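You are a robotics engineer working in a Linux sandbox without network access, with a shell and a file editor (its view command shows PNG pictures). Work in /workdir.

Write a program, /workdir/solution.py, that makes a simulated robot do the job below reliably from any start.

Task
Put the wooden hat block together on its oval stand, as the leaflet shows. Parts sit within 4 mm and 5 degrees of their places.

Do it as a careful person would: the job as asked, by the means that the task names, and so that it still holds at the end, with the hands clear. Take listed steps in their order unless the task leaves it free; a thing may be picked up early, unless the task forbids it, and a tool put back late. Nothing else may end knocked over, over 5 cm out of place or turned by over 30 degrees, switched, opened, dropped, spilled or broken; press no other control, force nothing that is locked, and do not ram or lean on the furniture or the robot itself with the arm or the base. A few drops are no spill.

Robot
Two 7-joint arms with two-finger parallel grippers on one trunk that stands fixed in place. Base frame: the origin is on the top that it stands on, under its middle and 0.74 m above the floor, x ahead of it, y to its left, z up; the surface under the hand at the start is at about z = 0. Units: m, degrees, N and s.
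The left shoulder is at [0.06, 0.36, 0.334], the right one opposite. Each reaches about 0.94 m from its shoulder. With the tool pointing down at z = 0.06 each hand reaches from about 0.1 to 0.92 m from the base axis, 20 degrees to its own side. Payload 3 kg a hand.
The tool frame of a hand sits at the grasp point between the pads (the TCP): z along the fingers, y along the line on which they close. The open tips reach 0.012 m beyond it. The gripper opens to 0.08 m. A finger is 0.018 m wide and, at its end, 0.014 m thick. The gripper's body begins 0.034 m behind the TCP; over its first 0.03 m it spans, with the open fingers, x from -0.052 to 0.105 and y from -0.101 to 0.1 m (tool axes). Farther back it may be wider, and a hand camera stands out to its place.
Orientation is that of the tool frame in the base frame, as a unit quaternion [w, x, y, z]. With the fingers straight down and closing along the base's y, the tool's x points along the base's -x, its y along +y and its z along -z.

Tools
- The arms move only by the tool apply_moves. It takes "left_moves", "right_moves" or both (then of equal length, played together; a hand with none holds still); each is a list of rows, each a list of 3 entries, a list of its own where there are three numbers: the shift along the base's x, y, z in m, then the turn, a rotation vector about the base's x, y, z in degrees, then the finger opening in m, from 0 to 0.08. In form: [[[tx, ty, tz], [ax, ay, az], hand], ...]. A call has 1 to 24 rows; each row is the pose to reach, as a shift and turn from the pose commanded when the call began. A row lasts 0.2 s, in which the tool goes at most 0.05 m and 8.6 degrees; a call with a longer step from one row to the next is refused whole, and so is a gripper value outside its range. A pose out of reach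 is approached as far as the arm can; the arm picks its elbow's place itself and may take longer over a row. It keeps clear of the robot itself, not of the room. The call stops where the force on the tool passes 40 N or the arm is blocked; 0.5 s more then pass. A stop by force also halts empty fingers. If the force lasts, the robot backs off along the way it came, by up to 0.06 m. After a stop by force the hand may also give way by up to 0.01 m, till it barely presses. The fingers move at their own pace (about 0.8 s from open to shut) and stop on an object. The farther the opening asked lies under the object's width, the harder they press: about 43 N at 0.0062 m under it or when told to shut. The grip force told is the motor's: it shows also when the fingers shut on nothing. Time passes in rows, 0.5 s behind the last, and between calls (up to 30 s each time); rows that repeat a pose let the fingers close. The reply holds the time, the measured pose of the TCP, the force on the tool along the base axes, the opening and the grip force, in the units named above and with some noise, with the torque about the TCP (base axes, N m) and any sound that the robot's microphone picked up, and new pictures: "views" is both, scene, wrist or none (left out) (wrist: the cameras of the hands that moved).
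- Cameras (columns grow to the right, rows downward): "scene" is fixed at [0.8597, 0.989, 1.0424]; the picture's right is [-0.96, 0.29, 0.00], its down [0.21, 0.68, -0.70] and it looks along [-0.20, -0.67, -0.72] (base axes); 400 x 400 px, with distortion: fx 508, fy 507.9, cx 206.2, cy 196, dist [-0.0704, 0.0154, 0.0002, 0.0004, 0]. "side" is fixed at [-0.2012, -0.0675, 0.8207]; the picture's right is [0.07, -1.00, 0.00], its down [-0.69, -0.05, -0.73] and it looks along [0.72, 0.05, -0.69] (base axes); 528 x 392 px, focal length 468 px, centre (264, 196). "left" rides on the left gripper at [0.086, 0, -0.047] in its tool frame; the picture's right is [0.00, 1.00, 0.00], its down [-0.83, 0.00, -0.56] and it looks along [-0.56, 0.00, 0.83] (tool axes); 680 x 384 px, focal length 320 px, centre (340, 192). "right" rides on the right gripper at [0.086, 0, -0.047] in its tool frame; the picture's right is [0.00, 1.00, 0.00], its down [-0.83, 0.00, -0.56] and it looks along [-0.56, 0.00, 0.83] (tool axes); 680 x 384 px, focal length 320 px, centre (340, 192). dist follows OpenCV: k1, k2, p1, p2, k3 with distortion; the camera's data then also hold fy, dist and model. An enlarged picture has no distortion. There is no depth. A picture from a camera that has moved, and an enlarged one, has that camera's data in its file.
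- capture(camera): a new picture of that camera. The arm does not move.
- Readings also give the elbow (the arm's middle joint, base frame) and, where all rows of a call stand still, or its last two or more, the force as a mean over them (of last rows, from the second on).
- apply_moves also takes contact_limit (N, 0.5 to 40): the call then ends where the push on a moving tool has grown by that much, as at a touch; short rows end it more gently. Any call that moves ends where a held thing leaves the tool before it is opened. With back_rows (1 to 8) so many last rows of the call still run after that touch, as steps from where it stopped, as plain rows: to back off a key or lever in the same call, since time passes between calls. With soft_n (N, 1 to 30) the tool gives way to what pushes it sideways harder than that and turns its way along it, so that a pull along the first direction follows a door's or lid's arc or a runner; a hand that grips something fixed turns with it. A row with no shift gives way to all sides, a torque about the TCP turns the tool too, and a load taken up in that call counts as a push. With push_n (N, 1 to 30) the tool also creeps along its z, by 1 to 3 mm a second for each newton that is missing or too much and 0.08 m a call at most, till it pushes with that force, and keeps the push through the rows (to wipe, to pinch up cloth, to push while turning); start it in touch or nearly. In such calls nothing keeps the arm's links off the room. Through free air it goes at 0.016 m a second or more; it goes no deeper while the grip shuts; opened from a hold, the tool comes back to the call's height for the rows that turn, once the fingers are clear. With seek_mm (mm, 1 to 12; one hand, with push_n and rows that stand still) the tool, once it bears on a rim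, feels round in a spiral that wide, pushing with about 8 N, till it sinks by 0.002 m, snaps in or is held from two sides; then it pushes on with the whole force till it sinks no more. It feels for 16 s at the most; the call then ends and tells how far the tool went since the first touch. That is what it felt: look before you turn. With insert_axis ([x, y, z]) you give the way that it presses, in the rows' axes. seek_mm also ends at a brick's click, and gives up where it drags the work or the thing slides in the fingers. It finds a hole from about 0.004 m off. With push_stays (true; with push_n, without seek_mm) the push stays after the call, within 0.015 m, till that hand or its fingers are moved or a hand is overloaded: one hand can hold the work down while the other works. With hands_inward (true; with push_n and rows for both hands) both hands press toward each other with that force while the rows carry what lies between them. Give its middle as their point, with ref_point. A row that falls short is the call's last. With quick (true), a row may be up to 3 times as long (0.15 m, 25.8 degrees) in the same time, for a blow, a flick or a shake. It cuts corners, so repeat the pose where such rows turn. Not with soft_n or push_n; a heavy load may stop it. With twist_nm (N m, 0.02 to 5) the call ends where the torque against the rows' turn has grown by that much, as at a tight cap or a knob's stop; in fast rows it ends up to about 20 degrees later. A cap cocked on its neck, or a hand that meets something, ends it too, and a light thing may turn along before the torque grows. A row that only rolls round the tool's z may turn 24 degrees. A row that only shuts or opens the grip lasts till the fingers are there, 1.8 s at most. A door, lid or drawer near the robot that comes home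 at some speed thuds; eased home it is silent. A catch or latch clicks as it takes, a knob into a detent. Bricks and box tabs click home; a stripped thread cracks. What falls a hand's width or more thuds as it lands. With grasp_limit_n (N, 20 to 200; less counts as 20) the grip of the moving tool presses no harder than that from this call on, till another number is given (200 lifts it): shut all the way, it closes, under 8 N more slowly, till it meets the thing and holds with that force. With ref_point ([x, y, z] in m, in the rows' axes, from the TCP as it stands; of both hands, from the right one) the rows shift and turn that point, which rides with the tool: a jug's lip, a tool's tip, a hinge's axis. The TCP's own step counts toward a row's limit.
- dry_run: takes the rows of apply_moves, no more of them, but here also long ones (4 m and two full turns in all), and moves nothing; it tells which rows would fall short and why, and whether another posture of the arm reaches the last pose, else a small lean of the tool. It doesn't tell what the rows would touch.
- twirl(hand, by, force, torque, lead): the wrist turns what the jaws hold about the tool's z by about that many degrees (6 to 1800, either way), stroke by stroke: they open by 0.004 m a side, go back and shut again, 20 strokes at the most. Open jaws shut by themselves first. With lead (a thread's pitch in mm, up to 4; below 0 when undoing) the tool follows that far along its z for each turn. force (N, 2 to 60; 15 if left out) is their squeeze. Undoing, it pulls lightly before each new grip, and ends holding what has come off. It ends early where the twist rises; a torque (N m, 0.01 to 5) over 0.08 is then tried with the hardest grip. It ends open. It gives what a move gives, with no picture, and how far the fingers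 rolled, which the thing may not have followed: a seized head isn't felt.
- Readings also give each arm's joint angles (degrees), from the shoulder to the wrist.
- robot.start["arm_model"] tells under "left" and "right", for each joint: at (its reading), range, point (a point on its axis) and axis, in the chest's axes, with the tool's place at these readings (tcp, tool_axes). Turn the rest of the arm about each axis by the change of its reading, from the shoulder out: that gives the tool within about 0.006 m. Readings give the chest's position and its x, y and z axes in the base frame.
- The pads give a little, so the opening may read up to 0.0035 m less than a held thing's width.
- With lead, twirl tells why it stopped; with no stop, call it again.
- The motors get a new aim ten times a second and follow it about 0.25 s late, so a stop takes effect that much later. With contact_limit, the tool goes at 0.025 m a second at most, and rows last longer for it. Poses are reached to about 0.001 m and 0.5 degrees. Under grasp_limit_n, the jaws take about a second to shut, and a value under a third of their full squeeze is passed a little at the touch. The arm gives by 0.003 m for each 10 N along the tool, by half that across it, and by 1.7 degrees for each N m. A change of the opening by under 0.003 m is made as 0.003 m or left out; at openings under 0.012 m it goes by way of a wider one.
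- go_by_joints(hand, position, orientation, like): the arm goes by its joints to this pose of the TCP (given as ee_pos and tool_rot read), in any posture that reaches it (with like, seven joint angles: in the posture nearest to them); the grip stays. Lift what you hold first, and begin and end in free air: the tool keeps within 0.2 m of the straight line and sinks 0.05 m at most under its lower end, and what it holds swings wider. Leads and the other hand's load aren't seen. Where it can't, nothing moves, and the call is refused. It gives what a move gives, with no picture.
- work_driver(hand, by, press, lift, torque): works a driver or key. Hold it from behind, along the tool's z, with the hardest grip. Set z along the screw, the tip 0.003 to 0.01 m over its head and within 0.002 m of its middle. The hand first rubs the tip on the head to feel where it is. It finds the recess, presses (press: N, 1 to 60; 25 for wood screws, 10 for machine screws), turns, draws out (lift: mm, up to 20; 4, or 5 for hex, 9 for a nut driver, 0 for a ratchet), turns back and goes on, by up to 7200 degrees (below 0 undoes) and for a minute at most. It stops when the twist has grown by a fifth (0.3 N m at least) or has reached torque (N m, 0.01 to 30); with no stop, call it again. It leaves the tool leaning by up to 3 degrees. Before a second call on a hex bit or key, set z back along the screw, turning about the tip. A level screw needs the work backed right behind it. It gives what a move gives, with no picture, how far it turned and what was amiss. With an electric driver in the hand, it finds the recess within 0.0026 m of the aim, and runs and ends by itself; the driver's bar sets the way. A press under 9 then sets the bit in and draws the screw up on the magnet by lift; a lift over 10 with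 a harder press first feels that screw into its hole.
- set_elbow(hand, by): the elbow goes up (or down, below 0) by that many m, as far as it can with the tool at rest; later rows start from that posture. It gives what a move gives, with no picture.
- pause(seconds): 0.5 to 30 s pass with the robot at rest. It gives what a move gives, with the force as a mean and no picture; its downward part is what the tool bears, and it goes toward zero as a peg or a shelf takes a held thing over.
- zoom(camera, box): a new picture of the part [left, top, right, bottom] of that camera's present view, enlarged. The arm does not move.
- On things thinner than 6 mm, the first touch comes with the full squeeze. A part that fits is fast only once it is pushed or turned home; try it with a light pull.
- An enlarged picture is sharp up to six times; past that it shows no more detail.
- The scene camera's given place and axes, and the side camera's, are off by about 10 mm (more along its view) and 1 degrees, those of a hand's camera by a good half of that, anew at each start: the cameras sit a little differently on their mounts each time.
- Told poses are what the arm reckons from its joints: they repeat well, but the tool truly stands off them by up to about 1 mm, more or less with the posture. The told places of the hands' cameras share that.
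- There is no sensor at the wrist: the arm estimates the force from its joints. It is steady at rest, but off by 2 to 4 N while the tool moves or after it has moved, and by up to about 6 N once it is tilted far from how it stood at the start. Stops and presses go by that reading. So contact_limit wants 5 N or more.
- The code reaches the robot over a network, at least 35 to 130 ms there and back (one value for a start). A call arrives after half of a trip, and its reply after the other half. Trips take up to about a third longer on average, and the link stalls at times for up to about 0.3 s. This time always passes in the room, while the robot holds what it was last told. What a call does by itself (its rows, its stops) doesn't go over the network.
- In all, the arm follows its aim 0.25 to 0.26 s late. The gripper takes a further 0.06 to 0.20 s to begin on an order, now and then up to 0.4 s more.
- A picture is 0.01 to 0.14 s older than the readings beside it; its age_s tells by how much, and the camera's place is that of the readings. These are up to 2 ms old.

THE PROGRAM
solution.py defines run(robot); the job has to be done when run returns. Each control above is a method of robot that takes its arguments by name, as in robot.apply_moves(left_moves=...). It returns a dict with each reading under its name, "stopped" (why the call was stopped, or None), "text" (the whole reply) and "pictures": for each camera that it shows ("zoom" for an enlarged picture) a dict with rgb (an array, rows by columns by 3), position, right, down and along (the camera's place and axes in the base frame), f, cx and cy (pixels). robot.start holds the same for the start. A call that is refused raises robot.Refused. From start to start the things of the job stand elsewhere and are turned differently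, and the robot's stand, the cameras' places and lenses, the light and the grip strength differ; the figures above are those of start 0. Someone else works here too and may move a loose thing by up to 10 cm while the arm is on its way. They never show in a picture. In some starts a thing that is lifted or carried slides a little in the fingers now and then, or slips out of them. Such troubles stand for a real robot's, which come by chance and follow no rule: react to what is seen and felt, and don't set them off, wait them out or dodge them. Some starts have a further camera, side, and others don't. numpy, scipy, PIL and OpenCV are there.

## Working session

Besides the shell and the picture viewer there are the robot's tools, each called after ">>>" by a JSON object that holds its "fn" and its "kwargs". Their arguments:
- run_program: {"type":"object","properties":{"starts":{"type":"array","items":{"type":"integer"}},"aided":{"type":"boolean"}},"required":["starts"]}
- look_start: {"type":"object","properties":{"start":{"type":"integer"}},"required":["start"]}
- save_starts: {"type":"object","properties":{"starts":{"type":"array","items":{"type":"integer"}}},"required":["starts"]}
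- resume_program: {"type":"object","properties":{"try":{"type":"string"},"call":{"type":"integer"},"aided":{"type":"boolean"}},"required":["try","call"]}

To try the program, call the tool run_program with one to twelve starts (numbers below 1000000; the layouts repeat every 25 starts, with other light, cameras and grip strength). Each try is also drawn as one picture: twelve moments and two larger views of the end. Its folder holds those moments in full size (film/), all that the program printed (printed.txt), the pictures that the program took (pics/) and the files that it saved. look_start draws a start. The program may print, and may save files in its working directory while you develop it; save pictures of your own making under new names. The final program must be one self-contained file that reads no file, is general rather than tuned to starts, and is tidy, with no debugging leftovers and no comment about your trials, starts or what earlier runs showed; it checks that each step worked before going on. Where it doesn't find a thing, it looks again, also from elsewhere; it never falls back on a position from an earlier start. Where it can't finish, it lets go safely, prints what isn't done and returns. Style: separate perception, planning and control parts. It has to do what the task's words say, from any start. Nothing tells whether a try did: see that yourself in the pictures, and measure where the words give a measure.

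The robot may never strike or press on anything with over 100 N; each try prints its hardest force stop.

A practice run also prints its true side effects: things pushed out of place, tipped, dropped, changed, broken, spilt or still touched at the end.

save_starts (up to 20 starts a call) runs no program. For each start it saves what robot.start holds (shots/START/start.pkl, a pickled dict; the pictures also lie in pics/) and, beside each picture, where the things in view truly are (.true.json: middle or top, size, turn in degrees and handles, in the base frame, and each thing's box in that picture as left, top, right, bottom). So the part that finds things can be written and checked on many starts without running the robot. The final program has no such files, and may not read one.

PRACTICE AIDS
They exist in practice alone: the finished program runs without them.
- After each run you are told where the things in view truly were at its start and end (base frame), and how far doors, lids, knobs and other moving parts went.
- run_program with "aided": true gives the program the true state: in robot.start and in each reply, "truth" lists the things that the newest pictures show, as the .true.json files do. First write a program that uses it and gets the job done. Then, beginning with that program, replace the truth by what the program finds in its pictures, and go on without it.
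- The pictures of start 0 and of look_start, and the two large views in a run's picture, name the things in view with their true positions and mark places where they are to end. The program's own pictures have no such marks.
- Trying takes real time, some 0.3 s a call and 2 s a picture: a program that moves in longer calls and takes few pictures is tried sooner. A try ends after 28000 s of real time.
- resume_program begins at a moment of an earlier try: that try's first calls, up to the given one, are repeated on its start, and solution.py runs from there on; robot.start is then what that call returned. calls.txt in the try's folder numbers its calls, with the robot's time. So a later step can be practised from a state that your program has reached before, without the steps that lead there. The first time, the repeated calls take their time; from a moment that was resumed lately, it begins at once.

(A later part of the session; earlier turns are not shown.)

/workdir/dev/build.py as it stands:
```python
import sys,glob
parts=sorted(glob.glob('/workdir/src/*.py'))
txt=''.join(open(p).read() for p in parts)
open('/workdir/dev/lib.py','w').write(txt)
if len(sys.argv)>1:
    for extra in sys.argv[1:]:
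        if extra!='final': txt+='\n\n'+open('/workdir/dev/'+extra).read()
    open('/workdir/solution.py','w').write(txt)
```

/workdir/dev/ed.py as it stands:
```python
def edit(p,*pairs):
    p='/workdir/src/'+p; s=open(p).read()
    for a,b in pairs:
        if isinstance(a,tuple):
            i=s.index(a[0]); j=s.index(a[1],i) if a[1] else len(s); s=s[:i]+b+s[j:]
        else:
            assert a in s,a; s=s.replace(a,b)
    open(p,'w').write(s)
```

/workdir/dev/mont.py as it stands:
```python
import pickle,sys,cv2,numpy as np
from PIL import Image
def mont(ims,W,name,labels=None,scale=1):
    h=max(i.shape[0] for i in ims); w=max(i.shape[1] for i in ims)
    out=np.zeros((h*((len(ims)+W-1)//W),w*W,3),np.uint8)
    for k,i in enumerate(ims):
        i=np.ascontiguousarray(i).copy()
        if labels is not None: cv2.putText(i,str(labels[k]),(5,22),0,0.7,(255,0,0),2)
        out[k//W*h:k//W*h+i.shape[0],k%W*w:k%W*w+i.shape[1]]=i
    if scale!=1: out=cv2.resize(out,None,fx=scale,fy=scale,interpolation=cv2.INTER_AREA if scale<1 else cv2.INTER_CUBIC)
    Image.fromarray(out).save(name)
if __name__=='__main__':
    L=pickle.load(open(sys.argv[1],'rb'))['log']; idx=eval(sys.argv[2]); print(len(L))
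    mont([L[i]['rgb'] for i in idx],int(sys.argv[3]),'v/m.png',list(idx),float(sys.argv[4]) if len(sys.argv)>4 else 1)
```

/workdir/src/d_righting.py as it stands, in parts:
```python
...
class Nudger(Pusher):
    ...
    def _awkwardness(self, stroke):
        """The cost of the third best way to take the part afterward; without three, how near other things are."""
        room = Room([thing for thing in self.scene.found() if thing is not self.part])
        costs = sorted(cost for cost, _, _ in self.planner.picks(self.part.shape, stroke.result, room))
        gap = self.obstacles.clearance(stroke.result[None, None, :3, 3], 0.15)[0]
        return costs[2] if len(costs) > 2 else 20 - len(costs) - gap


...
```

```bash
cd /workdir; cat src/e_control.py src/f_job.py; cat dev/t15.py
```

```text
# ======================================================================================
# Control: the robot's readings and moves
# ======================================================================================

class Setback(Exception):
    """A step didn't work; the job goes on from a fresh look."""


class Body:
    """The robot, with poses in place of its rows and readings."""

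    ROWS_PER_CALL = 20

    def __init__(self, robot):
        self.robot, self.state = robot, robot.start
        chest = pose(self.state["chest position"], np.array(self.state["chest axes"]).T)
        self.chains = {hand: Chain(self.state["arm_model"][hand], chest) for hand in HANDS}
        self.openings = dict.fromkeys(HANDS, FULL_OPENING)

    def call(self, control, **arguments):
        try:
            reply = getattr(self.robot, control)(**arguments)
        except self.robot.Refused as refusal:
            raise Setback(f"{control} was refused: {refusal}")
        self.state = {**self.state, **reply}
        return reply

    def tool(self, hand):
        w, x, y, z = self.state[hand + "_tool_rot"]
        return pose(self.state[hand + "_ee_pos"], Rotation.from_quat([x, y, z, w]).as_matrix())

    def joints(self, hand):
        return np.array(self.state[hand + "_joint angles"])

    def width(self, hand):
        return self.state[hand + "_width"]

    def force(self, hand):
        return np.array(self.state[hand + "_wrist_force"])

    def clouds(self, hand):
        return self.chains[hand].clouds(self.joints(hand), self.width(hand))

    def move(self, hand, poses, step=0.03, **options):
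        """Takes the tool through the poses in straight lines; tells why it stopped early, if it did."""
        path = [self.tool(hand)] + in_steps([self.tool(hand), *poses], step, 250 * step)
        for first in range(0, len(path) - 1, self.ROWS_PER_CALL):
            twists = [twist_between(path[first], T) for T in path[first + 1:first + 1 + self.ROWS_PER_CALL]]
            rows = [[t[:3].tolist(), np.degrees(t[3:]).tolist(), self.openings[hand]] for t in twists]
            stopped = self.call("apply_moves", **{hand + "_moves": rows}, **options)["stopped"]
            if stopped:
                return stopped
        return None

    def set_opening(self, hand, opening):
        self.openings[hand] = opening
        self.call("apply_moves", **{hand + "_moves": [[[0, 0, 0], [0, 0, 0], opening]] * 3})

    def picture(self, hand, of=None):
        """A new picture of the hand's camera; enlarged to show the given points, if there are any."""
        if of is None:
            return self.call("capture", camera=hand)["pictures"][hand]
        lens = self.robot.start["pictures"][hand]
        size, local = np.array(lens["rgb"].shape[1::-1]), apply(inverse(self.tool(hand) @ CAMERA_ON_TOOL), of)
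        pixels = local[:, :2] / local[:, 2:] * lens["f"] + [lens["cx"], lens["cy"]]
        box = np.clip([pixels.min(0) - 8, pixels.max(0) + 8], 0, size)
        return self.call("zoom", camera=hand, box=np.int32(box).ravel().tolist())["pictures"]["zoom"]

    def swing(self, hand, q):
        """Takes the arm to a posture by its joints."""
        T = self.chains[hand].forward(q)[2][0]
        x, y, z, w = Rotation.from_matrix(T[:3, :3]).as_quat()
        reply = self.call("go_by_joints", hand=hand, position=T[:3, 3].tolist(), orientation=[w, x, y, z], like=q.tolist())
        if reply["stopped"] or gap_between(self.tool(hand), T)[0] > 0.02:
            raise Setback(f"the {hand} arm didn't arrive: {reply['stopped']}")


# ======================================================================================
# Control: the job
# ======================================================================================

class Stuck(Exception):
    """There is no way to go on."""


class Job:
    """Fetches and seats one part after the other, and looks after every step."""

    MAX_ROUNDS = 60
    TOUCH = 9.0
    BUMP = 12.0
    SHOVE = 15.0
    # The squeeze on a piece as it is tipped up: light while it would shove the board.
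    SQUEEZES = np.interp(Lying.TIPPINGS, (15, 45), (8, 11))
    GIVE = 0.0002
    # The brim's holes have to slide over the pegs' tips, and the key between the crown pieces.
    PRESS = {BRIM: 24.0, LONG: TOUCH, SHORT: TOUCH, KEY: 16.0}
    ON_PEGS = PEG_TOP - STAND_TOP - 0.005
    SHORT_OF_UPRIGHT = 0.004
    # Where else a part is tried, in its own frame, when it lands on something instead of going in.
    FEELERS = [(0, 0), (0, 0), (0, 0.0007), (0, -0.0007), (0.001, 0.0014), (-0.001, -0.0014), (0.0015, 0), (-0.0015, 0)]

    def __init__(self, robot):
        self.body, self.scene = Body(robot), Scene()
        self.assembly, self.router = Assembly(self.scene), Router(self.body, self.scene)
        self.planner = Planner(self.router, self.assembly)
        self.hold = self.goal = None

    def work(self):
        for _ in range(self.MAX_ROUNDS):
            try:
                if self.scene.missing():
                    self.survey()
                if not self.hold and not self.assembly.loose():
                    self.inspect()
                    if not self.assembly.loose():
                        return
                    continue
                if self.hold:
                    self.deliver()
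                elif transfer := self.planner.next_transfer():
                    self.fetch(transfer)
                else:
                    self.push(*self.next_push())
            except Setback as setback:
                print(f"Setback: {setback}")
                self.withdraw()
        raise Stuck("too many setbacks")

    # Moving

    def travel(self, hand, q):
        """Takes an empty hand to a posture; tells whether there was a route."""
        if np.abs(q - self.body.joints(hand)).max() < 5:
            return True
        route = self.router.route(hand, q)
        for posture in route or []:
            self.body.swing(hand, posture)
        return route is not None

    def send_home(self, hand):
        """Takes an empty hand out of the way; where the other arm hems it in, that one goes first if it can."""
        homes = self.router.homes
        if not self.travel(hand, homes[hand]) and not self.hold and self.travel(other(hand), homes[other(hand)]):
            self.travel(hand, homes[hand])

    def move(self, hand, poses, **options):
        """Moves a hand, and the belief about what it holds; tells why it stopped early, if it did."""
        stopped = self.body.move(hand, poses, **options)
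        if self.hold and self.hold.hand == hand:
            part = self.hold.part
            part.pose = self.body.tool(hand) @ inverse(self.hold.grasp)
            if self.body.width(hand) < self.hold.planned.width - 0.012:
                self.hold = None
                self.scene.lose(part)
                raise Setback(f"the {part.shape.name} slipped out of the fingers")
        return stopped

    def move_freely(self, hand, poses, **options):
        if stopped := self.move(hand, poses, **options):
            raise Setback(f"the {hand} hand met something: {stopped}")

    def withdraw(self):
        """Takes each hand that is down among the things straight up."""
        for hand in HANDS:
            tool, holds = self.body.tool(hand), self.hold and self.hold.hand == hand
            try:
                if holds:
                    self.move(hand, [shifted(tool, 0.02 * Z)])
                elif tool[2, 3] < Planner.HOVER_HEIGHT:
                    self.move(hand, self.planner.approach(tool)[::-1])
            except Setback as setback:
                print(f"Setback: {setback}")

    # Looking

    def view(self, hand, of=None):
        picture = self.body.picture(hand, of)
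        return View(picture, self.scene.mounts[hand], self.body.clouds("left") + self.body.clouds("right"))

    def track(self, views):
        """Updates the scene from the views, along with how the held part sits in the fingers."""
        found, hold = self.scene.found(), self.hold
        if hold:
            T = self.body.tool(hold.hand) @ inverse(hold.grasp)
            self.scene.assume(hold.part, T, Scene.in_hand(T, hold.grasp))
        self.scene.track(views, hold)
        if hold:
            hold.grasp = inverse(hold.part.pose) @ self.body.tool(hold.hand)
        return [thing for thing in found if thing.pose is None]

    def look(self, views):
        if gone := self.track(views):
            raise Setback(f"the {gone[0].shape.name} is no longer where it was")

    def tour(self, hand, again):
        postures, reached = self.body.chains[hand].postures(survey_poses(hand, again))
        views = [self.view(hand) for q in postures[reached] if self.travel(hand, q)]
        self.send_home(hand)
        return views

    def survey(self):
        """Searches for the missing things from high up: where they were last seen, then everywhere, then from other places."""
        hands = [other(self.hold.hand)] if self.hold else HANDS
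        for hand in hands:
            self.send_home(hand)
        near = [hand for hand in hands if self.scene.was_on_side(mirrored(hand, Y))]
        rounds = [(near, False), ([hand for hand in hands if hand not in near], False), (hands, True)]
        views = []
        for group, again in (each for each in rounds if each[0]):
            views += [view for hand in group for view in self.tour(hand, again)]
            if self.scene.found():
                self.track(views)
            self.scene.search(views, self.assembly.vacancies())
            if not self.scene.missing():
                return
        if self.scene.stand.pose is None or not self.hold and all(part.pose is None for part in self.assembly.due()):
            raise Stuck("can't find the " + ", ".join(thing.shape.name for thing in self.scene.missing()))

    def inspect(self):
        """Looks the finished block over from both sides."""
        views = []
        for hand in HANDS:
            self.send_home(hand)
        for hand in HANDS:
            points = self.block_points()
            if self.watch(hand, points):
                views.append(self.view(hand, points))
            self.send_home(hand)
        self.look(views)

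    def block_points(self):
        return apply(self.scene.stand.pose, np.vstack([oval(0.135, 0.12, 0.02, 16), oval(0.08, 0.06, 0.13, 12)]))

    def watch(self, hand, points):
        return any(self.travel(hand, q) for q in self.router.watching(hand, points)[:6])

    # Fetching

    def fetch(self, transfer):
        hand, part, grasp = transfer.hand, transfer.part, transfer.grasp
        self.send_home(other(hand))
        self.planner.grudges[hand, grasp] += 0.5
        if not self.travel(hand, transfer.posture):
            raise Setback(f"the {hand} arm has no route to the {part.shape.name}")
        self.body.openings[hand] = grasp.entering
        planned = part.pose
        self.move_freely(hand, [self.planner.approach(self.checked_pick(transfer, planned))[1]], contact_limit=self.BUMP)
        pick = self.checked_pick(transfer, planned)
        self.move_freely(hand, [self.planner.approach(pick)[1], pick], contact_limit=self.BUMP)
        self.body.set_opening(hand, 0.0)
        if not -0.007 < self.body.width(hand) - grasp.width < 0.004:
            self.body.set_opening(hand, grasp.entering)
            self.scene.lose(part)
            raise Setback(f"the fingers didn't close well on the {part.shape.name}")
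        self.planner.grudges[hand, grasp] -= 0.5
        self.planner.grudges[part] += 1
        self.hold, self.goal = Hold(hand, part, grasp.pose, grasp), transfer.goal
        self.move_freely(hand, [shifted(self.body.tool(hand), 0.012 * Z)], step=0.006)
        self.look([self.view(hand)])

    def checked_pick(self, transfer, planned):
        """The tool's pose for the grasp after a fresh look, provided that things still lie as when it was planned."""
        hand, part, grasp = transfer.hand, transfer.part, transfer.grasp
        self.check_unmoved(hand, part, planned)
        pick = part.pose @ grasp.pose
        if not self.planner.has_room(self.router.room(hand, (part,)), [*self.planner.approach(pick), pick], grasp):
            raise Setback(f"things round the {part.shape.name} have moved")
        return pick

    def check_unmoved(self, hand, part, planned):
        self.look([self.view(hand)])
        distance, angle = gap_between(planned, part.pose)
        if distance > 0.01 or angle > 8:
            raise Setback(f"the {part.shape.name} has moved")

    # Pushing what the jaws can't take

    def next_push(self):
        due = [part for part in self.assembly.due() if part.pose is not None and part.shape is not BRIM]
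        pushers = [(Righter, part) for part in self.scene.parts if Righter.is_lying(part)]
        for pusher, part in pushers + [(Nudger, part) for part in due] if self.scene.board.pose is not None else []:
            if stroke := pusher(self.planner, part).next_stroke():
                return part, stroke
        raise Stuck(f"there is no way to take hold of the {self.assembly.due()[0].shape.name}")

    def push(self, part, stroke):
        """Makes the stroke; where that leaves the part has then to be seen."""
        hand, (run_up, *tools) = stroke.hand, stroke.tools
        self.send_home(other(hand))
        if not self.travel(hand, stroke.posture):
            raise Setback(f"the {hand} arm has no route to the {part.shape.name}")
        self.check_unmoved(hand, part, part.pose)
        self.body.set_opening(hand, 0.0)
        self.move_freely(hand, [self.planner.approach(run_up)[1], run_up], contact_limit=self.BUMP)
        self.move(hand, tools, step=0.005, contact_limit=self.TOUCH if len(stroke.arc) else self.SHOVE)
        self.scene.assume(part, stroke.result, Scene.ANYHOW)
        if len(stroke.arc):
            self.tip_up(hand, part, stroke.arc, unit((tools[-1] - tools[-2])[:3, 3]))
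        else:
            self.move(hand, [self.body.tool(hand) @ inverse(tools[0]) @ run_up])
        self.move_freely(hand, self.planner.approach(self.body.tool(hand))[::-1], step=0.015)
        self.body.set_opening(hand, FULL_OPENING)
        self.scene.lose(part)

    def tip_up(self, hand, part, arc, ahead):
        """Takes the crown up and over from where the piece was felt to bear on the edge.

        The last bit goes by sight: let go beyond upright, the piece would rock back over the edge.
        """
        along = np.cross(Z, ahead)
        axes = [np.array([along, turn(along, angle)[:3, :3] @ ahead]) for angle in Lying.TIPPINGS]
        steps = [0, 0, *range(len(arc))]
        for i, j in zip(steps, steps[1:]):
            offset = axes[i] @ (self.body.tool(hand) - arc[i])[:3, 3]
            offset += self.GIVE * (axes[i] @ self.body.force(hand) + (0, self.SQUEEZES[j]))
            if np.abs(offset).max() > 0.018 or self.move(hand, [shifted(arc[j], offset @ axes[j])], step=0.006):
                return
        points = apply(part.pose, box_corners(LONG.low - 0.02, LONG.high + 0.02))
        watched = self.watch(other(hand), points)
        for _ in range(3):
            self.track([self.view(hand)] + ([self.view(other(hand), points)] if watched else []))
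            beyond = 0 if part.pose is None or part.flat else ahead @ part.pose[:3, 2] * CROWN_TOP + self.SHORT_OF_UPRIGHT
            if not 0.002 < abs(beyond) < 0.03:
                break
            self.move(hand, [shifted(self.body.tool(hand), -beyond * ahead)], step=0.003)
        self.move(hand, [shifted(self.body.tool(hand), 0.01 * Z)], step=0.002)

    # Delivering

    def deliver(self):
        hand, part = self.hold.hand, self.hold.part
        self.send_home(other(hand))
        goals = [] if self.goal is None else [self.goal] + (self.planner.seats(part) if self.goal.on_stand else [])
        goal, path = self.planner.delivery(self.hold, goals + self.planner.spots(part))
        if goal is None:
            self.planner.grudges[hand, self.hold.planned] += 2
            self.put_down()
            raise Setback(f"the {part.shape.name} can't be taken anywhere as it is held")
        self.goal = goal
        self.move_freely(hand, path, step=0.025)
        box = box_corners(part.shape.low, part.shape.high)
        points = np.vstack([apply(part.pose, box), apply(self.assembly.way(goal)[-1], box)])
        points = np.vstack([points, self.block_points()]) if goal.on_stand else points
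        watched = self.watch(other(hand), points)

        def look():
            self.look([self.view(hand)] + ([self.view(other(hand), points)] if watched else []))

        self.lower(goal, look)
        self.release(part.pose if goal.on_stand else goal.pose)
        look()
        if goal.on_stand and not self.assembly.seat_of(part):
            raise Setback(f"the {part.shape.name} isn't in its seat")

    def bring(self, tool, touch):
        """Takes the holding hand to a pose, or till it touches something; tells how far above that it then is."""
        hand = self.hold.hand
        self.move(hand, [tool], contact_limit=touch)
        return self.body.tool(hand)[2, 3] - tool[2, 3]

    def align(self, goal, look):
        """Brings the held part over its goal, till a look shows that it is there."""
        hold = self.hold
        for attempt in range(5):
            look()
            hover = self.assembly.way(goal)[0] @ hold.grasp
            distance, angle = gap_between(hold.part.pose, hover @ inverse(hold.grasp))
            if attempt and distance < 0.002 and angle < 1 or not goal.on_stand and distance < 0.005 and angle < 3:
                return
            level = shifted(hover, max(self.body.tool(hold.hand)[2, 3] - hover[2, 3], 0) * Z)
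            self.move_freely(hold.hand, [level, hover], contact_limit=self.BUMP)
        self.goal = None
        raise Setback(f"the {hold.part.shape.name} won't stay over its place")

    def lower(self, goal, look):
        """Sets the held part down in its goal; where it lands on something, lifts it and tries again."""
        hand, shape = self.hold.hand, goal.shape
        slack, press = (0.003, self.PRESS[shape]) if goal.on_stand else (0.006, self.TOUCH)
        for feeler in self.FEELERS:
            self.align(goal, look)
            shift = self.assembly.way(goal)[-1][:3, :2] @ feeler
            hover, *steps, end = shifted(self.assembly.way(goal) @ self.hold.grasp, shift)
            self.bring(hover, self.BUMP)
            if all(self.bring(T, press) < slack for T in steps) and self.bring(shifted(end, -slack * Z), self.TOUCH) < 2.2 * slack:
                return
            if goal.on_stand and shape is BRIM and self.body.tool(hand)[2, 3] - end[2, 3] < self.ON_PEGS:
                return self.ease_down(end[2, 3])
            tool = self.body.tool(hand)
            self.move(hand, [shifted(tool, (hover[2, 3] - tool[2, 3]) * Z)], step=0.01)
        self.goal = None
        raise Setback(f"the {shape.name} won't go in")

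    def ease_down(self, height):
        """Frees a brim half that binds on its pegs by gripping it anew; pulling it would lift the stand."""
        hand = self.hold.hand
        for _ in range(3):
            self.body.set_opening(hand, self.hold.planned.leaving)
            self.body.set_opening(hand, 0.0)
            tool = self.body.tool(hand)
            if self.bring(shifted(tool, (height - tool[2, 3]) * Z), self.PRESS[BRIM]) < 0.002:
                return

    def put_down(self):
        """Lowers the held part till it rests on whatever is under it, and lets go."""
        hand, part = self.hold.hand, self.hold.part
        fall = apply(part.pose, part.shape.corners)[:, 2].min() + 0.01
        self.bring(shifted(self.body.tool(hand), -fall * Z), self.TOUCH)
        self.release(part.pose)
        self.scene.lose(part)

    def release(self, T):
        """Lets go of the part, which is then expected at T, and backs away."""
        hold, self.hold = self.hold, None
        self.scene.assume(hold.part, T, Scene.RELEASED)
        self.body.set_opening(hold.hand, hold.planned.leaving)
        self.move_freely(hold.hand, self.planner.approach(self.body.tool(hold.hand))[::-1], step=0.015)

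    def finish(self):
        """Leaves both hands empty and clear of the things."""
        try:
            if self.hold:
                self.put_down()
            for hand in HANDS:
                self.send_home(hand)
        except Setback as setback:
            print(f"Setback: {setback}")
            self.withdraw()


def run(robot):
    job = Job(robot)
    try:
        job.work()
        outcome = "The hat block is put together."
    except Stuck as reason:
        outcome = f"Not done: {reason}. Not in place: " + ", ".join(part.shape.name for part in job.assembly.loose())
    job.finish()
    print(outcome)
from t9 import *
run,call,shape,n=sys.argv[1],int(sys.argv[2]),{'s':SHORT,'k':KEY}[sys.argv[3]],int(sys.argv[4])
job=with_table(job_at(run,call),run); job.body.state={**job.body.state,**{h+'_joint angles':job.router.homes[h] for h in HANDS}}; A=job.assembly; sc=job.scene; rng=np.random.default_rng(int(sys.argv[5]))
part=[p for p in sc.parts if p.shape is shape][0]
for p,seat in zip([p for p in sc.parts if p.shape is SHORT],A.seats[SHORT]):
    if p is not part: p.pose=sc.stand.pose@seat.pose
bad=0
for i in range(n):
    while True:
        rest=PATTERNS[shape].rests[rng.integers(1,len(PATTERNS[shape].rests))]; T=turn(Z,rng.uniform(0,360))@rest
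        xy=np.r_[rng.uniform(.28,.68),sc.stand.pose[1,3]+rng.uniform(-.3,.45),0]; T=shifted(T,(xy-apply(T,shape.middle))*[1,1,0])
        ins=(BOARD.high[:2]-np.abs(apply(inverse(sc.board.pose),apply(T,shape.corners))[:,:2])).min(-1)
        if ins.min()>-.02: T=shifted(T,BOARD_TOP*Z)
        elif ins.max()>0: continue
        if Room([t for t in sc.found() if t not in (part,sc.board)]).clearance_at(shifted(T,.003*Z),shape.skin).min()>.002: break
    part.pose=T; t=time.time(); tr=job.planner.next_transfer(); t=time.time()-t
    d=np.linalg.norm((xy-sc.stand.pose[:3,3])[:2])
    k=0
    while not tr and k<3:
        job.planner.grudges.clear(); t=time.time(); st=Nudger(job.planner,part).next_stroke(); k+=1
        if not st: break
        part.pose=st.result; tr=job.planner.next_transfer(); print(f'[N{st.hand[0]} {xy[:2].round(2)}>{apply(part.pose,shape.middle)[:2].round(2)} {time.time()-t:.0f}s]',end='',flush=True)
    if not tr: bad+=1; print('NONE',xy[:2].round(2),f'd {d:.2f}','top',T[:2,2].round(1),'up',T[2,:3].round(),f'{t:.0f}s',flush=True)
    else: print(f'{tr.hand[0]}{angle_between(tr.grasp.pose[:3,2],-Z):.0f}{"S" if tr.goal.on_stand else ""}/{t:.0f}s',end=' ',flush=True)
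print('bad',bad,'of',n)
```

```bash
cd /workdir/dev; export OMP_NUM_THREADS=1 OPENBLAS_NUM_THREADS=1
python - <<'E'
from ed import edit
edit('d_righting.py',('''        """The cost of the third best way to take the part afterward; without three, how near other things are."""''','''        """The cost of the third best way to take the part afterward; without three, how cramped its place is."""'''),
('''        return costs[2] if len(costs) > 2 else 20 - len(costs) - gap''','''        reach = min(np.linalg.norm((stroke.result[:3, 3] - chain.shoulder)[:2]) for chain in self.planner.chains.values())
        return costs[2] if len(costs) > 2 else 20 - len(costs) - gap + 3 * max(abs(reach - 0.5) - 0.1, 0)'''))
E
python build.py; grep -n "t15" -r ~/.bash_history 2>/dev/null | tail -3; ls; ls ../runs | tail -30
```

```text
arc.sh
build.py
c8
e1.py
e2.py
e3.py
e4.py
e5.py
e6.py
e7.py
ed.py
fit1.py
fit2.py
fit3.py
ft.py
kin0.py
lc.sh
lg.sh
lib.py
log.py
mem.py
mk8.py
mkx.py
mont.py
o1.txt
o2.txt
pics.py
rec.py
sc1.py
shapes_fit.py
show.py
sol_016.py
src_016
src_019
src_022
src_033
src_036
st1.py
sum.py
t1.py
t10.py
t11.py
t12.py
t13.py
t14.py
t15.py
t16.py
t17.py
t18.py
t19.py
t2.py
t20.py
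t3.py
t4.py
t5.py
t6.py
t7.py
t8.py
t9.py
t_kin.py
tmp_a.py
tmp_e.py
tools.py
x1.py
x2.py
x3.py
x4.py
x_sc.py
xlib.py
021_start8
022_start1
022_start12
022_start8
023_start8
024_start8
025_start8
026_start12
027_start12
028_start12
029_start12
030_start12
031_start12
032_start12
033_start12
034_start8
035_start1
035_start12
035_start16
035_start18
035_start19
035_start8
036_start12
036_start16
036_start20
036_start21
036_start22
036_start23
036_start24
036_start8
```

```bash
cd /workdir/dev; cat o1.txt | tail -8; cat o2.txt | tail -8; cat t9.py; cat log.py; cat rec.py; cat sum.py
```

```text
[Nl [0.34 0.49]>[0.35 0.45] 22s][Nl [0.34 0.49]>[0.36 0.49] 18s]l55/1798783168s l45/2s [Nl [0.29 0.34]>[0.3  0.31] 21s][Nl [0.29 0.34]>[0.22 0.33] 11s]NONE [0.29 0.34] d 0.35 top [-0.3  1. ] up [0. 1. 0.] 1798783228s
l45/2s r45/1s [Nl [0.59 0.24]>[0.53 0.3 ] 8s]l55/1798783237s l83/3s [Nl [ 0.58 -0.11]>[ 0.49 -0.12] 12s]l45/1798783248s [Nr [0.29 0.28]>[0.25 0.28] 7s]NONE [0.29 0.28] d 0.31 top [ 0.5 -0.8] up [ 0. -1.  0.] 1798783267s
l83/1s l45/1s l45/1s [Nl [ 0.56 -0.12]>[ 0.53 -0.15] 13s][Nr [ 0.56 -0.12]>[ 0.53 -0.19] 14s]r55/1798783292s l45/1s l55/1s l45/2s [Nr [ 0.33 -0.05]>[ 0.33 -0.09] 5s][Nr [ 0.33 -0.05]>[ 0.32 -0.13] 6s][Nl [ 0.33 -0.05]>[ 0.31 -0.17] 6s]NONE [ 0.33 -0.05] d 0.23 top [0.1 1. ] up [0. 1. 0.] 1798783321s
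l45/2s l45/1s r45/2s l45/1s l45/1s l45/8s r45/1s r45/1s l45/1s l45/1s [Nl [0.31 0.5 ]>[0.27 0.42] 22s][Nl [0.31 0.5 ]>[0.23 0.41] 24s][Nl [0.31 0.5 ]>[0.22 0.38] 21s]NONE [0.31 0.5 ] d 0.48 top [-1.  -0.1] up [1. 0. 0.] 1798783392s
l45/1s r55/1s r45/1s l83/2s l45/1s l45/3s l0/2s r55/2s l45/1s l70/2s r83/7s l83/6s bad 4 of 40
l35/1s l35/1s l35/1s l35/1s l55/1s l70/1s l35/1s r55/3s r35/1s l35/1s l35/7s l35/1s r35/1s l35/1s l35/6s l35/1s l35/1s l35/1s l35/2s l35/1s l35/1s l35/1s l35/2s [Nl [0.28 0.45]>[0.25 0.42] 13s][Nl [0.28 0.45]>[0.21 0.42] 14s][Nl [0.28 0.45]>[0.24 0.39] 9s]NONE [0.28 0.45] d 0.44 top [-1.  -0.1] up [ 0. -1.  0.] 1798783201s
l35/1s r45/2s l35/1s r45/2s l35/1s l35/1s r83/3s r45/2s [Nl [0.59 0.27]>[0.53 0.35] 5s]l35/1798783224s [Nr [0.32 0.43]>[0.33 0.47] 19s]l35/1798783240s r35/1s l35/2s [Nl [0.6  0.24]>[0.57 0.27] 7s]l70/1798783262s l35/1s l35/1s l35/1s bad 1 of 40
from sc1 import *
import sys
def with_table(job,run):
    D,shots=load(f'../runs/{run}/rec.pkl')
    job.scene.table=Volume([View(x['pic'],job.scene.mounts[x['cam']],x['clouds']) for x in shots[:8]]).table()
    return job
def case(name):
    if name=='1':
        job=with_table(scene('011_start1'),'011_start1'); A=job.assembly
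        part=[p for p in job.scene.parts if Righter.is_lying(p)][0]
        for p,seat in zip(job.scene.parts[:2],A.seats[BRIM]): p.pose=job.scene.stand.pose@seat.pose
        [p for p in job.scene.parts if p.shape is LONG and p is not part][0].pose=job.scene.stand.pose@A.seats[LONG][0].pose
        return job
    run,call=name.split(':'); job=with_table(job_at(run,int(call)),run)
    import os
    if os.path.exists(f'../runs/{run}/x{call}.pkl'):
        for t,T in zip(job.scene.things,pickle.load(open(f'../runs/{run}/x{call}.pkl','rb'))[1]): t.pose=T
    return job
def simulate(job,part,verbose=True,noise=0,rng=np.random.default_rng(0)):
    o=''
    for i in range(16):
        t=time.time(); R=Righter(job.planner,part); s=R.next_stroke()
        if verbose and not i: print('berths',[T[:2,3].round(2).tolist() for e in R.edges for T in R._berths(*e)])
        if s is None: return o+f' NONE {time.time()-t:.0f}s'
        if verbose: print(R.start[:3,3],round(heading(R.start[:3,0])),s.hand,'tip' if len(s.arc) else len(s.tools),s.tools[0,:3,3],s.tools[0,:3,2].round(1),'->',s.tools[-1,:3,3],f'{time.time()-t:.0f}s',flush=True)
        o+=f'{s.hand[0]}{time.time()-t:.0f} '
        if len(s.arc): part.pose=s.result; return o+'UP '+str(bool(job.planner.best_transfer([part],job.planner.seats)))
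        m=apply(s.result,Lying.FOOT*Z); floor=BOARD_TOP*(R._on_board(m)>0)
        part.pose=shifted(s.result,(floor+.025-m[2])*Z)
        if noise and len(s.tools)==5: part.pose=spun(shifted(part.pose,rng.normal(size=3)*[.003,.003,0]),m,rng.normal()*4)
    return o+'LOOP'
if __name__=='__main__':
    for name in sys.argv[1:]:
        job=case(name); part=[p for p in job.scene.parts if Righter.is_lying(p)][0]
        print(name,simulate(job,part))
import traceback as _tb
_L=open('log.txt','w')
def _log(*a): print(*a,file=_L,flush=True)
def _wrap(cls,name,after):
    f=getattr(cls,name)
    def g(self,*a,**k):
        t=_tm.time(); r=f(self,*a,**k); after(self,r,_tm.time()-t,*a,**k); return r
    setattr(cls,name,g)
def _n(th): return th.shape.name[:2]
def _call(self,r,t,control,**k):
    if control=='apply_moves':
        h='left' if 'left_moves' in k else 'right'; row=k[h+'_moves'][-1]
        _log(f"#{len(self.robot.log)} t{r['time_s']:.0f} {h[0]} {len(k[h+'_moves'])}r d{np.round(np.array(row[0])*1e3,1).tolist()} a{np.round(row[1],1).tolist()} o{row[2]*1e3:.0f} cl{k.get('contact_limit')} -> {np.round(np.array(r[h+'_ee_pos'])*1e3,1).tolist()} F{r[h+'_wrist_force']} w{r[h+'_width']*1e3:.1f} {('STOP '+r['stopped'][:70]) if r['stopped'] else ''} {r.get('sound') or ''}")
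    elif control=='go_by_joints': _log(f"#{len(self.robot.log)} swing {k['hand'][0]} {np.round(k['position'],2).tolist()}")
_wrap(Body,'call',_call)
_tr=Scene.track
def _track(self,views,held=None):
    t=_tm.time(); before={th:th.pose for th in self.found()}; _tr(self,views,held); o=f'  track {len(views)}v {_tm.time()-t:.1f}s '
    for th,T in before.items():
        if th.pose is None: o+=f'{_n(th)} LOST|'; continue
        c,s=support(views,th,self.found()); d,a=gap_between(T,th.pose)
        if c>15: o+=f"{'*' if held and held.part is th else ''}{_n(th)} {c} {s*100:.0f}% {d*1e3:.1f} {a:.1f}|"
    _log(o); _JOB[0].body.robot.notes.append((len(_JOB[0].body.robot.log),len(views),[th.pose for th in self.things],[m.pose for m in self.mounts.values()],[v.error.pose for v in views]))
Scene.track=_track
_wrap(Scene,'search',lambda s,r,t,v,h:_log(f'search {len(v)}v {t:.0f}s missing',[_n(x) for x in s.missing()]))
def _nt(s,r,t):
    _log(f'PLAN {t:.1f}s',r and f"{r.hand} {_n(r.part)} at {r.part.pose[:3,3].round(3).tolist()} grasp {r.grasp.pose[:3,3].round(3).tolist()} lean {angle_between(r.grasp.pose[:3,2],-Z):.0f} seat {r.goal.on_stand} {s.assembly.way(r.goal)[-1][:3,3].round(3).tolist()} q {r.posture.round().tolist()}")
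_wrap(Planner,'next_transfer',_nt)
_wrap(Job,'withdraw',lambda s,r,t:_log('WITHDRAWN'))
def _dl(s,r,t):
    o='SEATED '
    for p in s.scene.parts:
        if (seat:=s.assembly.seat_of(p)):
            tw=twist_between(np.eye(4),inverse(s.scene.stand.pose@seat.pose)@p.pose); o+=f'{_n(p)} {tw[0]*1e3:.1f} {tw[1]*1e3:.1f} {np.degrees(tw[5]):.1f}|'
    _log(o)
_wrap(Job,'deliver',_dl); _wrap(Job,'inspect',_dl)
_JOB=[]
_wrap(Job,'__init__',lambda s,r,t,robot:_JOB.append(s))
_run=run; _print=print
def print(*a,**k):
    _print(*a,**k)
    if 'file' not in k: _log('PRINT',*a)
def run(robot):
    robot=Rec(robot); robot.notes=[]; t=_tm.time()
    try: _run(robot)
    except Exception: print(_tb.format_exc()[-900:])
    _log(f'wall {_tm.time()-t:.0f}s calls {len(robot.log)}'); robot.save()
def _ns(s,r,t):
    _log(f'STROKE {t:.0f}s',s.start[:3,3].round(3).tolist(),round(heading(s.start[:3,0])),'FD' if s.resting is Righter.FLAT_DOWN else 'CD',r and f"{r.hand} {'TIP' if len(r.arc) else len(r.tools)} {r.tools[0,:3,3].round(3).tolist()} z{r.tools[0,:3,2].round(1).tolist()} => {apply(r.result,.048*Z).round(3).tolist()} {round(heading(-r.result[:3,2]))}")
_wrap(Righter,'next_stroke',_ns)
_wrap(Nudger,'next_stroke',_ns)
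import pickle as _pk, time as _tm
class Rec:
    def __init__(s,robot):
        s._r=robot; s.start=robot.start; s.Refused=robot.Refused; s.log=[]
    def __getattr__(s,name):
        def f(**kw):
            t=_tm.time()
            try: r=getattr(s._r,name)(**kw)
            except s.Refused as e:
                s.log.append((name,kw,dict(refused=str(e)))); raise
            s.log.append((name,kw,dict(r,wall=_tm.time()-t))); return r
        return f
    def save(s): _pk.dump(dict(start=dict(s.start),log=s.log,notes=s.__dict__.get('notes')),open('rec.pkl','wb'))
import sys,glob,re
for f in sorted(glob.glob(f'/workdir/runs/{sys.argv[1]}*/log.txt')):
    L=open(f).read().split('\n'); o=f.split('/')[-2]+' '
    for l in L:
        if l.startswith('PLAN'):
            m=l.split(); o+=' '+(m[2][0].upper()+m[3]+('' if 'seat True' in l else '>park') if len(m)>3 else 'NONE')
        elif l.startswith('PRINT S'): o+='!'
        elif l.startswith('search'): o+=' S'+l.split('missing')[1].replace("'",'').replace(' ','').replace('[]','')
        elif 'STOP' in l and 'changed by as much' not in l: o+='#'
        elif re.match(r'#\d+ t\d+ . \d+r d\[0.0, 0.0, [1-9]\d+\.\d\].* o0 clNone',l) and ', 12.0]' not in l: o+='^'
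        elif l.startswith('wall'): o+=' '+l.split()[1]
    print(o)
```

```bash
cd /workdir/dev; cat sc1.py; grep -n "PLAN" ../runs/035_start12/log.txt | cut -c1-60; grep -n -B1 "PLAN.*sh" ../runs/035_start12/log.txt | cut -c1-80 | head; grep -B3 "PLAN.* ke" ../runs/036_start12/log.txt | cut -c1-80
```

```text
from tools import *
def scene(s):
    path=f'../runs/{s}/rec.pkl'; D,shots=load(path)
    class R: start=D['start']
    job=Job(R)
    for t,T in zip(job.scene.things,pickle.load(open(path.replace('rec.pkl','scene.pkl'),'rb'))): t.pose=T
    return job
def entry(T,side,h,psi,flip,lean=45):
    floor=apply(T,LONG.corners)[:,2].min()
    u=turn(Z,psi)[:3,:3]@unit(side*T[:3,0]*[1,1,0]); p=apply(T,[side*.055,0,h]); p[2]=floor+.051
    zt=-u*np.sin(np.radians(lean))-Z*np.cos(np.radians(lean)); xt=flip*np.cross(Z,u)
    R=np.c_[xt,np.cross(zt,xt),zt]; G=Gripper.points(.08)
    for a in np.arange(.03,-.04,-.001):
        if LONG.distance(apply(inverse(T)@pose(p+(a-.001)*u,R),G)).min()<.0015: break
    return pose(p+a*u,R)
def iks(chain,T,n=40):
    rng=np.random.default_rng(0)
    q0=np.clip(chain.postures(T)[0][0]+rng.normal(size=(n,7))*[30,20,30,15,50,30,60],chain.low+5,chain.high-5); q0[0]=chain.postures(T)[0][0]
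    q,ok=chain.follow(q0,np.tile(T,(n,1,1)),rounds=30,ease=.1); return q,ok
if __name__=='__main__':
  for s in ('011_start1','011_start8'):
    job=scene(s); A=job.assembly
    part=[p for p in job.scene.parts if p.shape is LONG and p.pose[2,2]<.5][0]
    for p,seat in zip(job.scene.parts[:2],A.seats[BRIM]): p.pose=job.scene.stand.pose@seat.pose
    [p for p in job.scene.parts if p.shape is LONG and p is not part][0].pose=job.scene.stand.pose@A.seats[LONG][0].pose
    for hand in HANDS:
        room=job.router.room(hand,(part,),True); ch=job.body.chains[hand]
        for side,flip,psi in itertools.product((1,-1),(1,-1),(-20,0,20)):
            E=entry(part.pose,side,.055,psi,flip)
            g=Room([t for t in job.scene.found() if t is not part]).clearance_at(E@Planner.BACK_OFF,Gripper.points(.08)).min()
            if g<.001: continue
            q,ok=iks(ch,E); cl=room.clearance(*ch.balls(q)); st=np.where(ok&(cl>.005),ch.strain(q),9); i=st.argmin()
            if st[i]<9: print(s[-6:],hand,'from',(-E[:2,2]).round(1),'cam on','dome' if E[:3,0]@part.pose[:3,2]>0 else 'foot',f'gap {g*1e3:.0f} strain {st[i]:.2f} (first {st[0]:.2f}) cl {cl[i]*1e3:.0f}',q[i].round())
14:PLAN 11.0s left br at [0.521, -0.128, 0.012] grasp [0.046
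40:PLAN 3.5s right br at [0.564, -0.33, 0.011] grasp [0.031,
63:PLAN 2.4s left br at [0.518, -0.138, 0.011] grasp [0.046,
88:PLAN 0.5s left lo at [0.484, 0.39, 0.012] grasp [0.0, 0.0
111:PLAN 0.4s left lo at [0.363, 0.394, 0.01] grasp [0.0, 0.
133:PLAN 0.2s None
152:PLAN 0.2s None
170:PLAN 0.2s None
188:PLAN 0.2s None
207:PLAN 0.2s None
244:PLAN 0.6s left lo at [0.387, 0.44, 0.011] grasp [0.0, 0.
269:PLAN 0.9s left sh at [0.651, 0.28, 0.012] grasp [0.0, 0.
310:PLAN 0.5s left sh at [0.619, 0.355, 0.012] grasp [0.0, 0
345:PLAN 0.5s left sh at [0.619, 0.355, 0.012] grasp [0.0, 0
398:PLAN 1.3s None
268-SEATED br -0.2 -1.8 -1.5|br 1.2 -1.4 -0.7|lo 0.8 -0.3 -1.1|lo 0.7 0.8 -1.6|
269:PLAN 0.9s left sh at [0.651, 0.28, 0.012] grasp [0.0, 0.0, 0.075] lean 0 sea
--
309-search 16v 36s missing ['sh']
310:PLAN 0.5s left sh at [0.619, 0.355, 0.012] grasp [0.0, 0.0, 0.075] lean 0 se
--
344-search 16v 45s missing ['sh']
345:PLAN 0.5s left sh at [0.619, 0.355, 0.012] grasp [0.0, 0.0, 0.075] lean 0 se
#204 t390 l 8r d[10.3, 1.4, 102.0] a[0.0, 0.0, 0.0] o63 clNone -> [534.3, 18.4, 
  track 2v 1.1s bo 362 99% 0.1 0.0|le 202 74% 0.3 0.0|st 167 68% 0.1 0.0|br 65 7
SEATED br 1.1 -0.7 0.0|br 0.3 0.9 0.1|lo -1.1 -0.3 0.7|lo 0.4 1.7 -0.3|sh 0.6 -0
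PLAN 1.4s left ke at [0.648, 0.483, 0.011] grasp [0.0, 0.0, 0.118] lean 0 seat T
```

```bash
cd /workdir/dev; export OMP_NUM_THREADS=1 OPENBLAS_NUM_THREADS=1; sed -n 264,270p ../runs/035_start12/log.txt | cut -c1-60; grep -n -A12 "def job_at" tools.py
```

```text
#280 t609 l 1r d[-0.9, -0.2, -4.7] a[0.1, 0.1, -0.2] o0 cl9.
#281 t610 l 3r d[0.0, 0.0, 0.0] a[0, 0, 0] o59 clNone -> [47
#282 t612 l 7r d[10.0, -27.0, 84.9] a[0.0, 0.0, 0.0] o59 clN
  track 2v 0.5s bo 406 97% 0.2 0.1|le 292 75% 0.1 0.0|st 179
SEATED br -0.2 -1.8 -1.5|br 1.2 -1.4 -0.7|lo 0.8 -0.3 -1.1|l
PLAN 0.9s left sh at [0.651, 0.28, 0.012] grasp [0.0, 0.0, 0
#285 swing r [0.4, -0.52, 0.42]
45:def job_at(run,call):
46-    """A Job in the state of a logged run after that call (scene of the last track before it)"""
47-    D=pickle.load(open(f'../runs/{run}/rec.pkl','rb'))
48-    class R: start=D['start']
49-    job=Job(R)
50-    for _,_,r in D['log'][:call]: job.body.state={**job.body.state,**r}
51-    c,n,poses,mounts,errs=[x for x in D['notes'] if x[0]<=call][-1]
52-    for t,T in zip(job.scene.things,poses): t.pose=T
53-    for m,T in zip(job.scene.mounts.values(),mounts): m.pose=T
54-    for h in HANDS:
55-        if 0.015<job.body.width(h) and job.body.state[h+'_finger_force']>15:
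56-            T=job.body.tool(h); p=min([p for p in job.scene.parts if p.pose is not None],key=lambda p:p.shape.distance(apply(inverse(p.pose),T[:3,3][None]))[0])
57-            G=inverse(p.pose)@T; job.hold=Hold(h,p,G,min(GRASPS[p.shape],key=lambda g:np.linalg.norm(twist_between(g.pose,G)*[10,10,10,1,1,1])))
```

```bash
cd /workdir/dev; export OMP_NUM_THREADS=1 OPENBLAS_NUM_THREADS=1; (timeout 560 python t15.py 035_start12 284 s 40 0 > o1.txt 2>&1 &) ; timeout 560 python t15.py 036_start12 205 k 40 0 > o2.txt 2>&1; sleep 100; sed 's/\/1798[0-9]*s//g' o1.txt; echo; sed 's/\/1798[0-9]*s//g' o2.txt
```

```text
[Nl [0.65 0.23]>[0.61 0.32] 8s]l55 r55/2s r45/1s l45/3s l83/14s l55/4s r45/2s l83/8s l45/1s l55/1s r45/4s l45/1s l83/3s l83/13s r45/1s r45/2s l0/4s l83/8s l45/3s l45/2s l45/3s r45/2s l45/1s r45/2s l83/6s [Nr [0.31 0.31]>[0.28 0.32] 14s][Nr [0.31 0.31]>[0.24 0.33] 17s][Nl [0.31 0.31]>[0.21 0.3 ] 15s]NONE [0.31 0.31] d 0.31 top [-0.7  0.7] up [1. 0. 0.] 1798787380s
r45/1s r45/2s l45/1s l83/7s l70/4s l83/2s l45/1s l45/2s l0/4s r45/2s l0/3s [Nr [ 0.59 -0.09]>[ 0.51 -0.13] 12s]r45 l55/1s l55/1s bad 1 of 40

l35/1s r45/4s l45/3s l35/2s l70/1s l83/14s r35/2s l70/4s r55/3s l35/1s l55/5s l35/1s r35/1s l35/1s NONE [ 0.33 -0.  ] d 0.21 top [0.2 1. ] up [-1.  0.  0.] 1798787287s
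l35/1s l35/2s l35/2s r35/4s l35/1s [Nr [0.31 0.32]>[0.22 0.34] 7s][Nl [0.31 0.32]>[0.23 0.3 ] 6s]NONE [0.31 0.32] d 0.33 top [-0.8  0.6] up [-1.  0.  0.] 1798787314s
l35/1s l35/2s l45/3s l35/1s l35/1s r35/2s r55/2s l35/1s l35/1s l70/1s l35/4s l45/2s [Nr [ 0.61 -0.09]>[ 0.64 -0.11] 10s]l45 l35/1s l35/1s l83/10s [Nl [0.49 0.28]>[0.42 0.33] 16s]l55 l70/3s l35/4s bad 2 of 40
```

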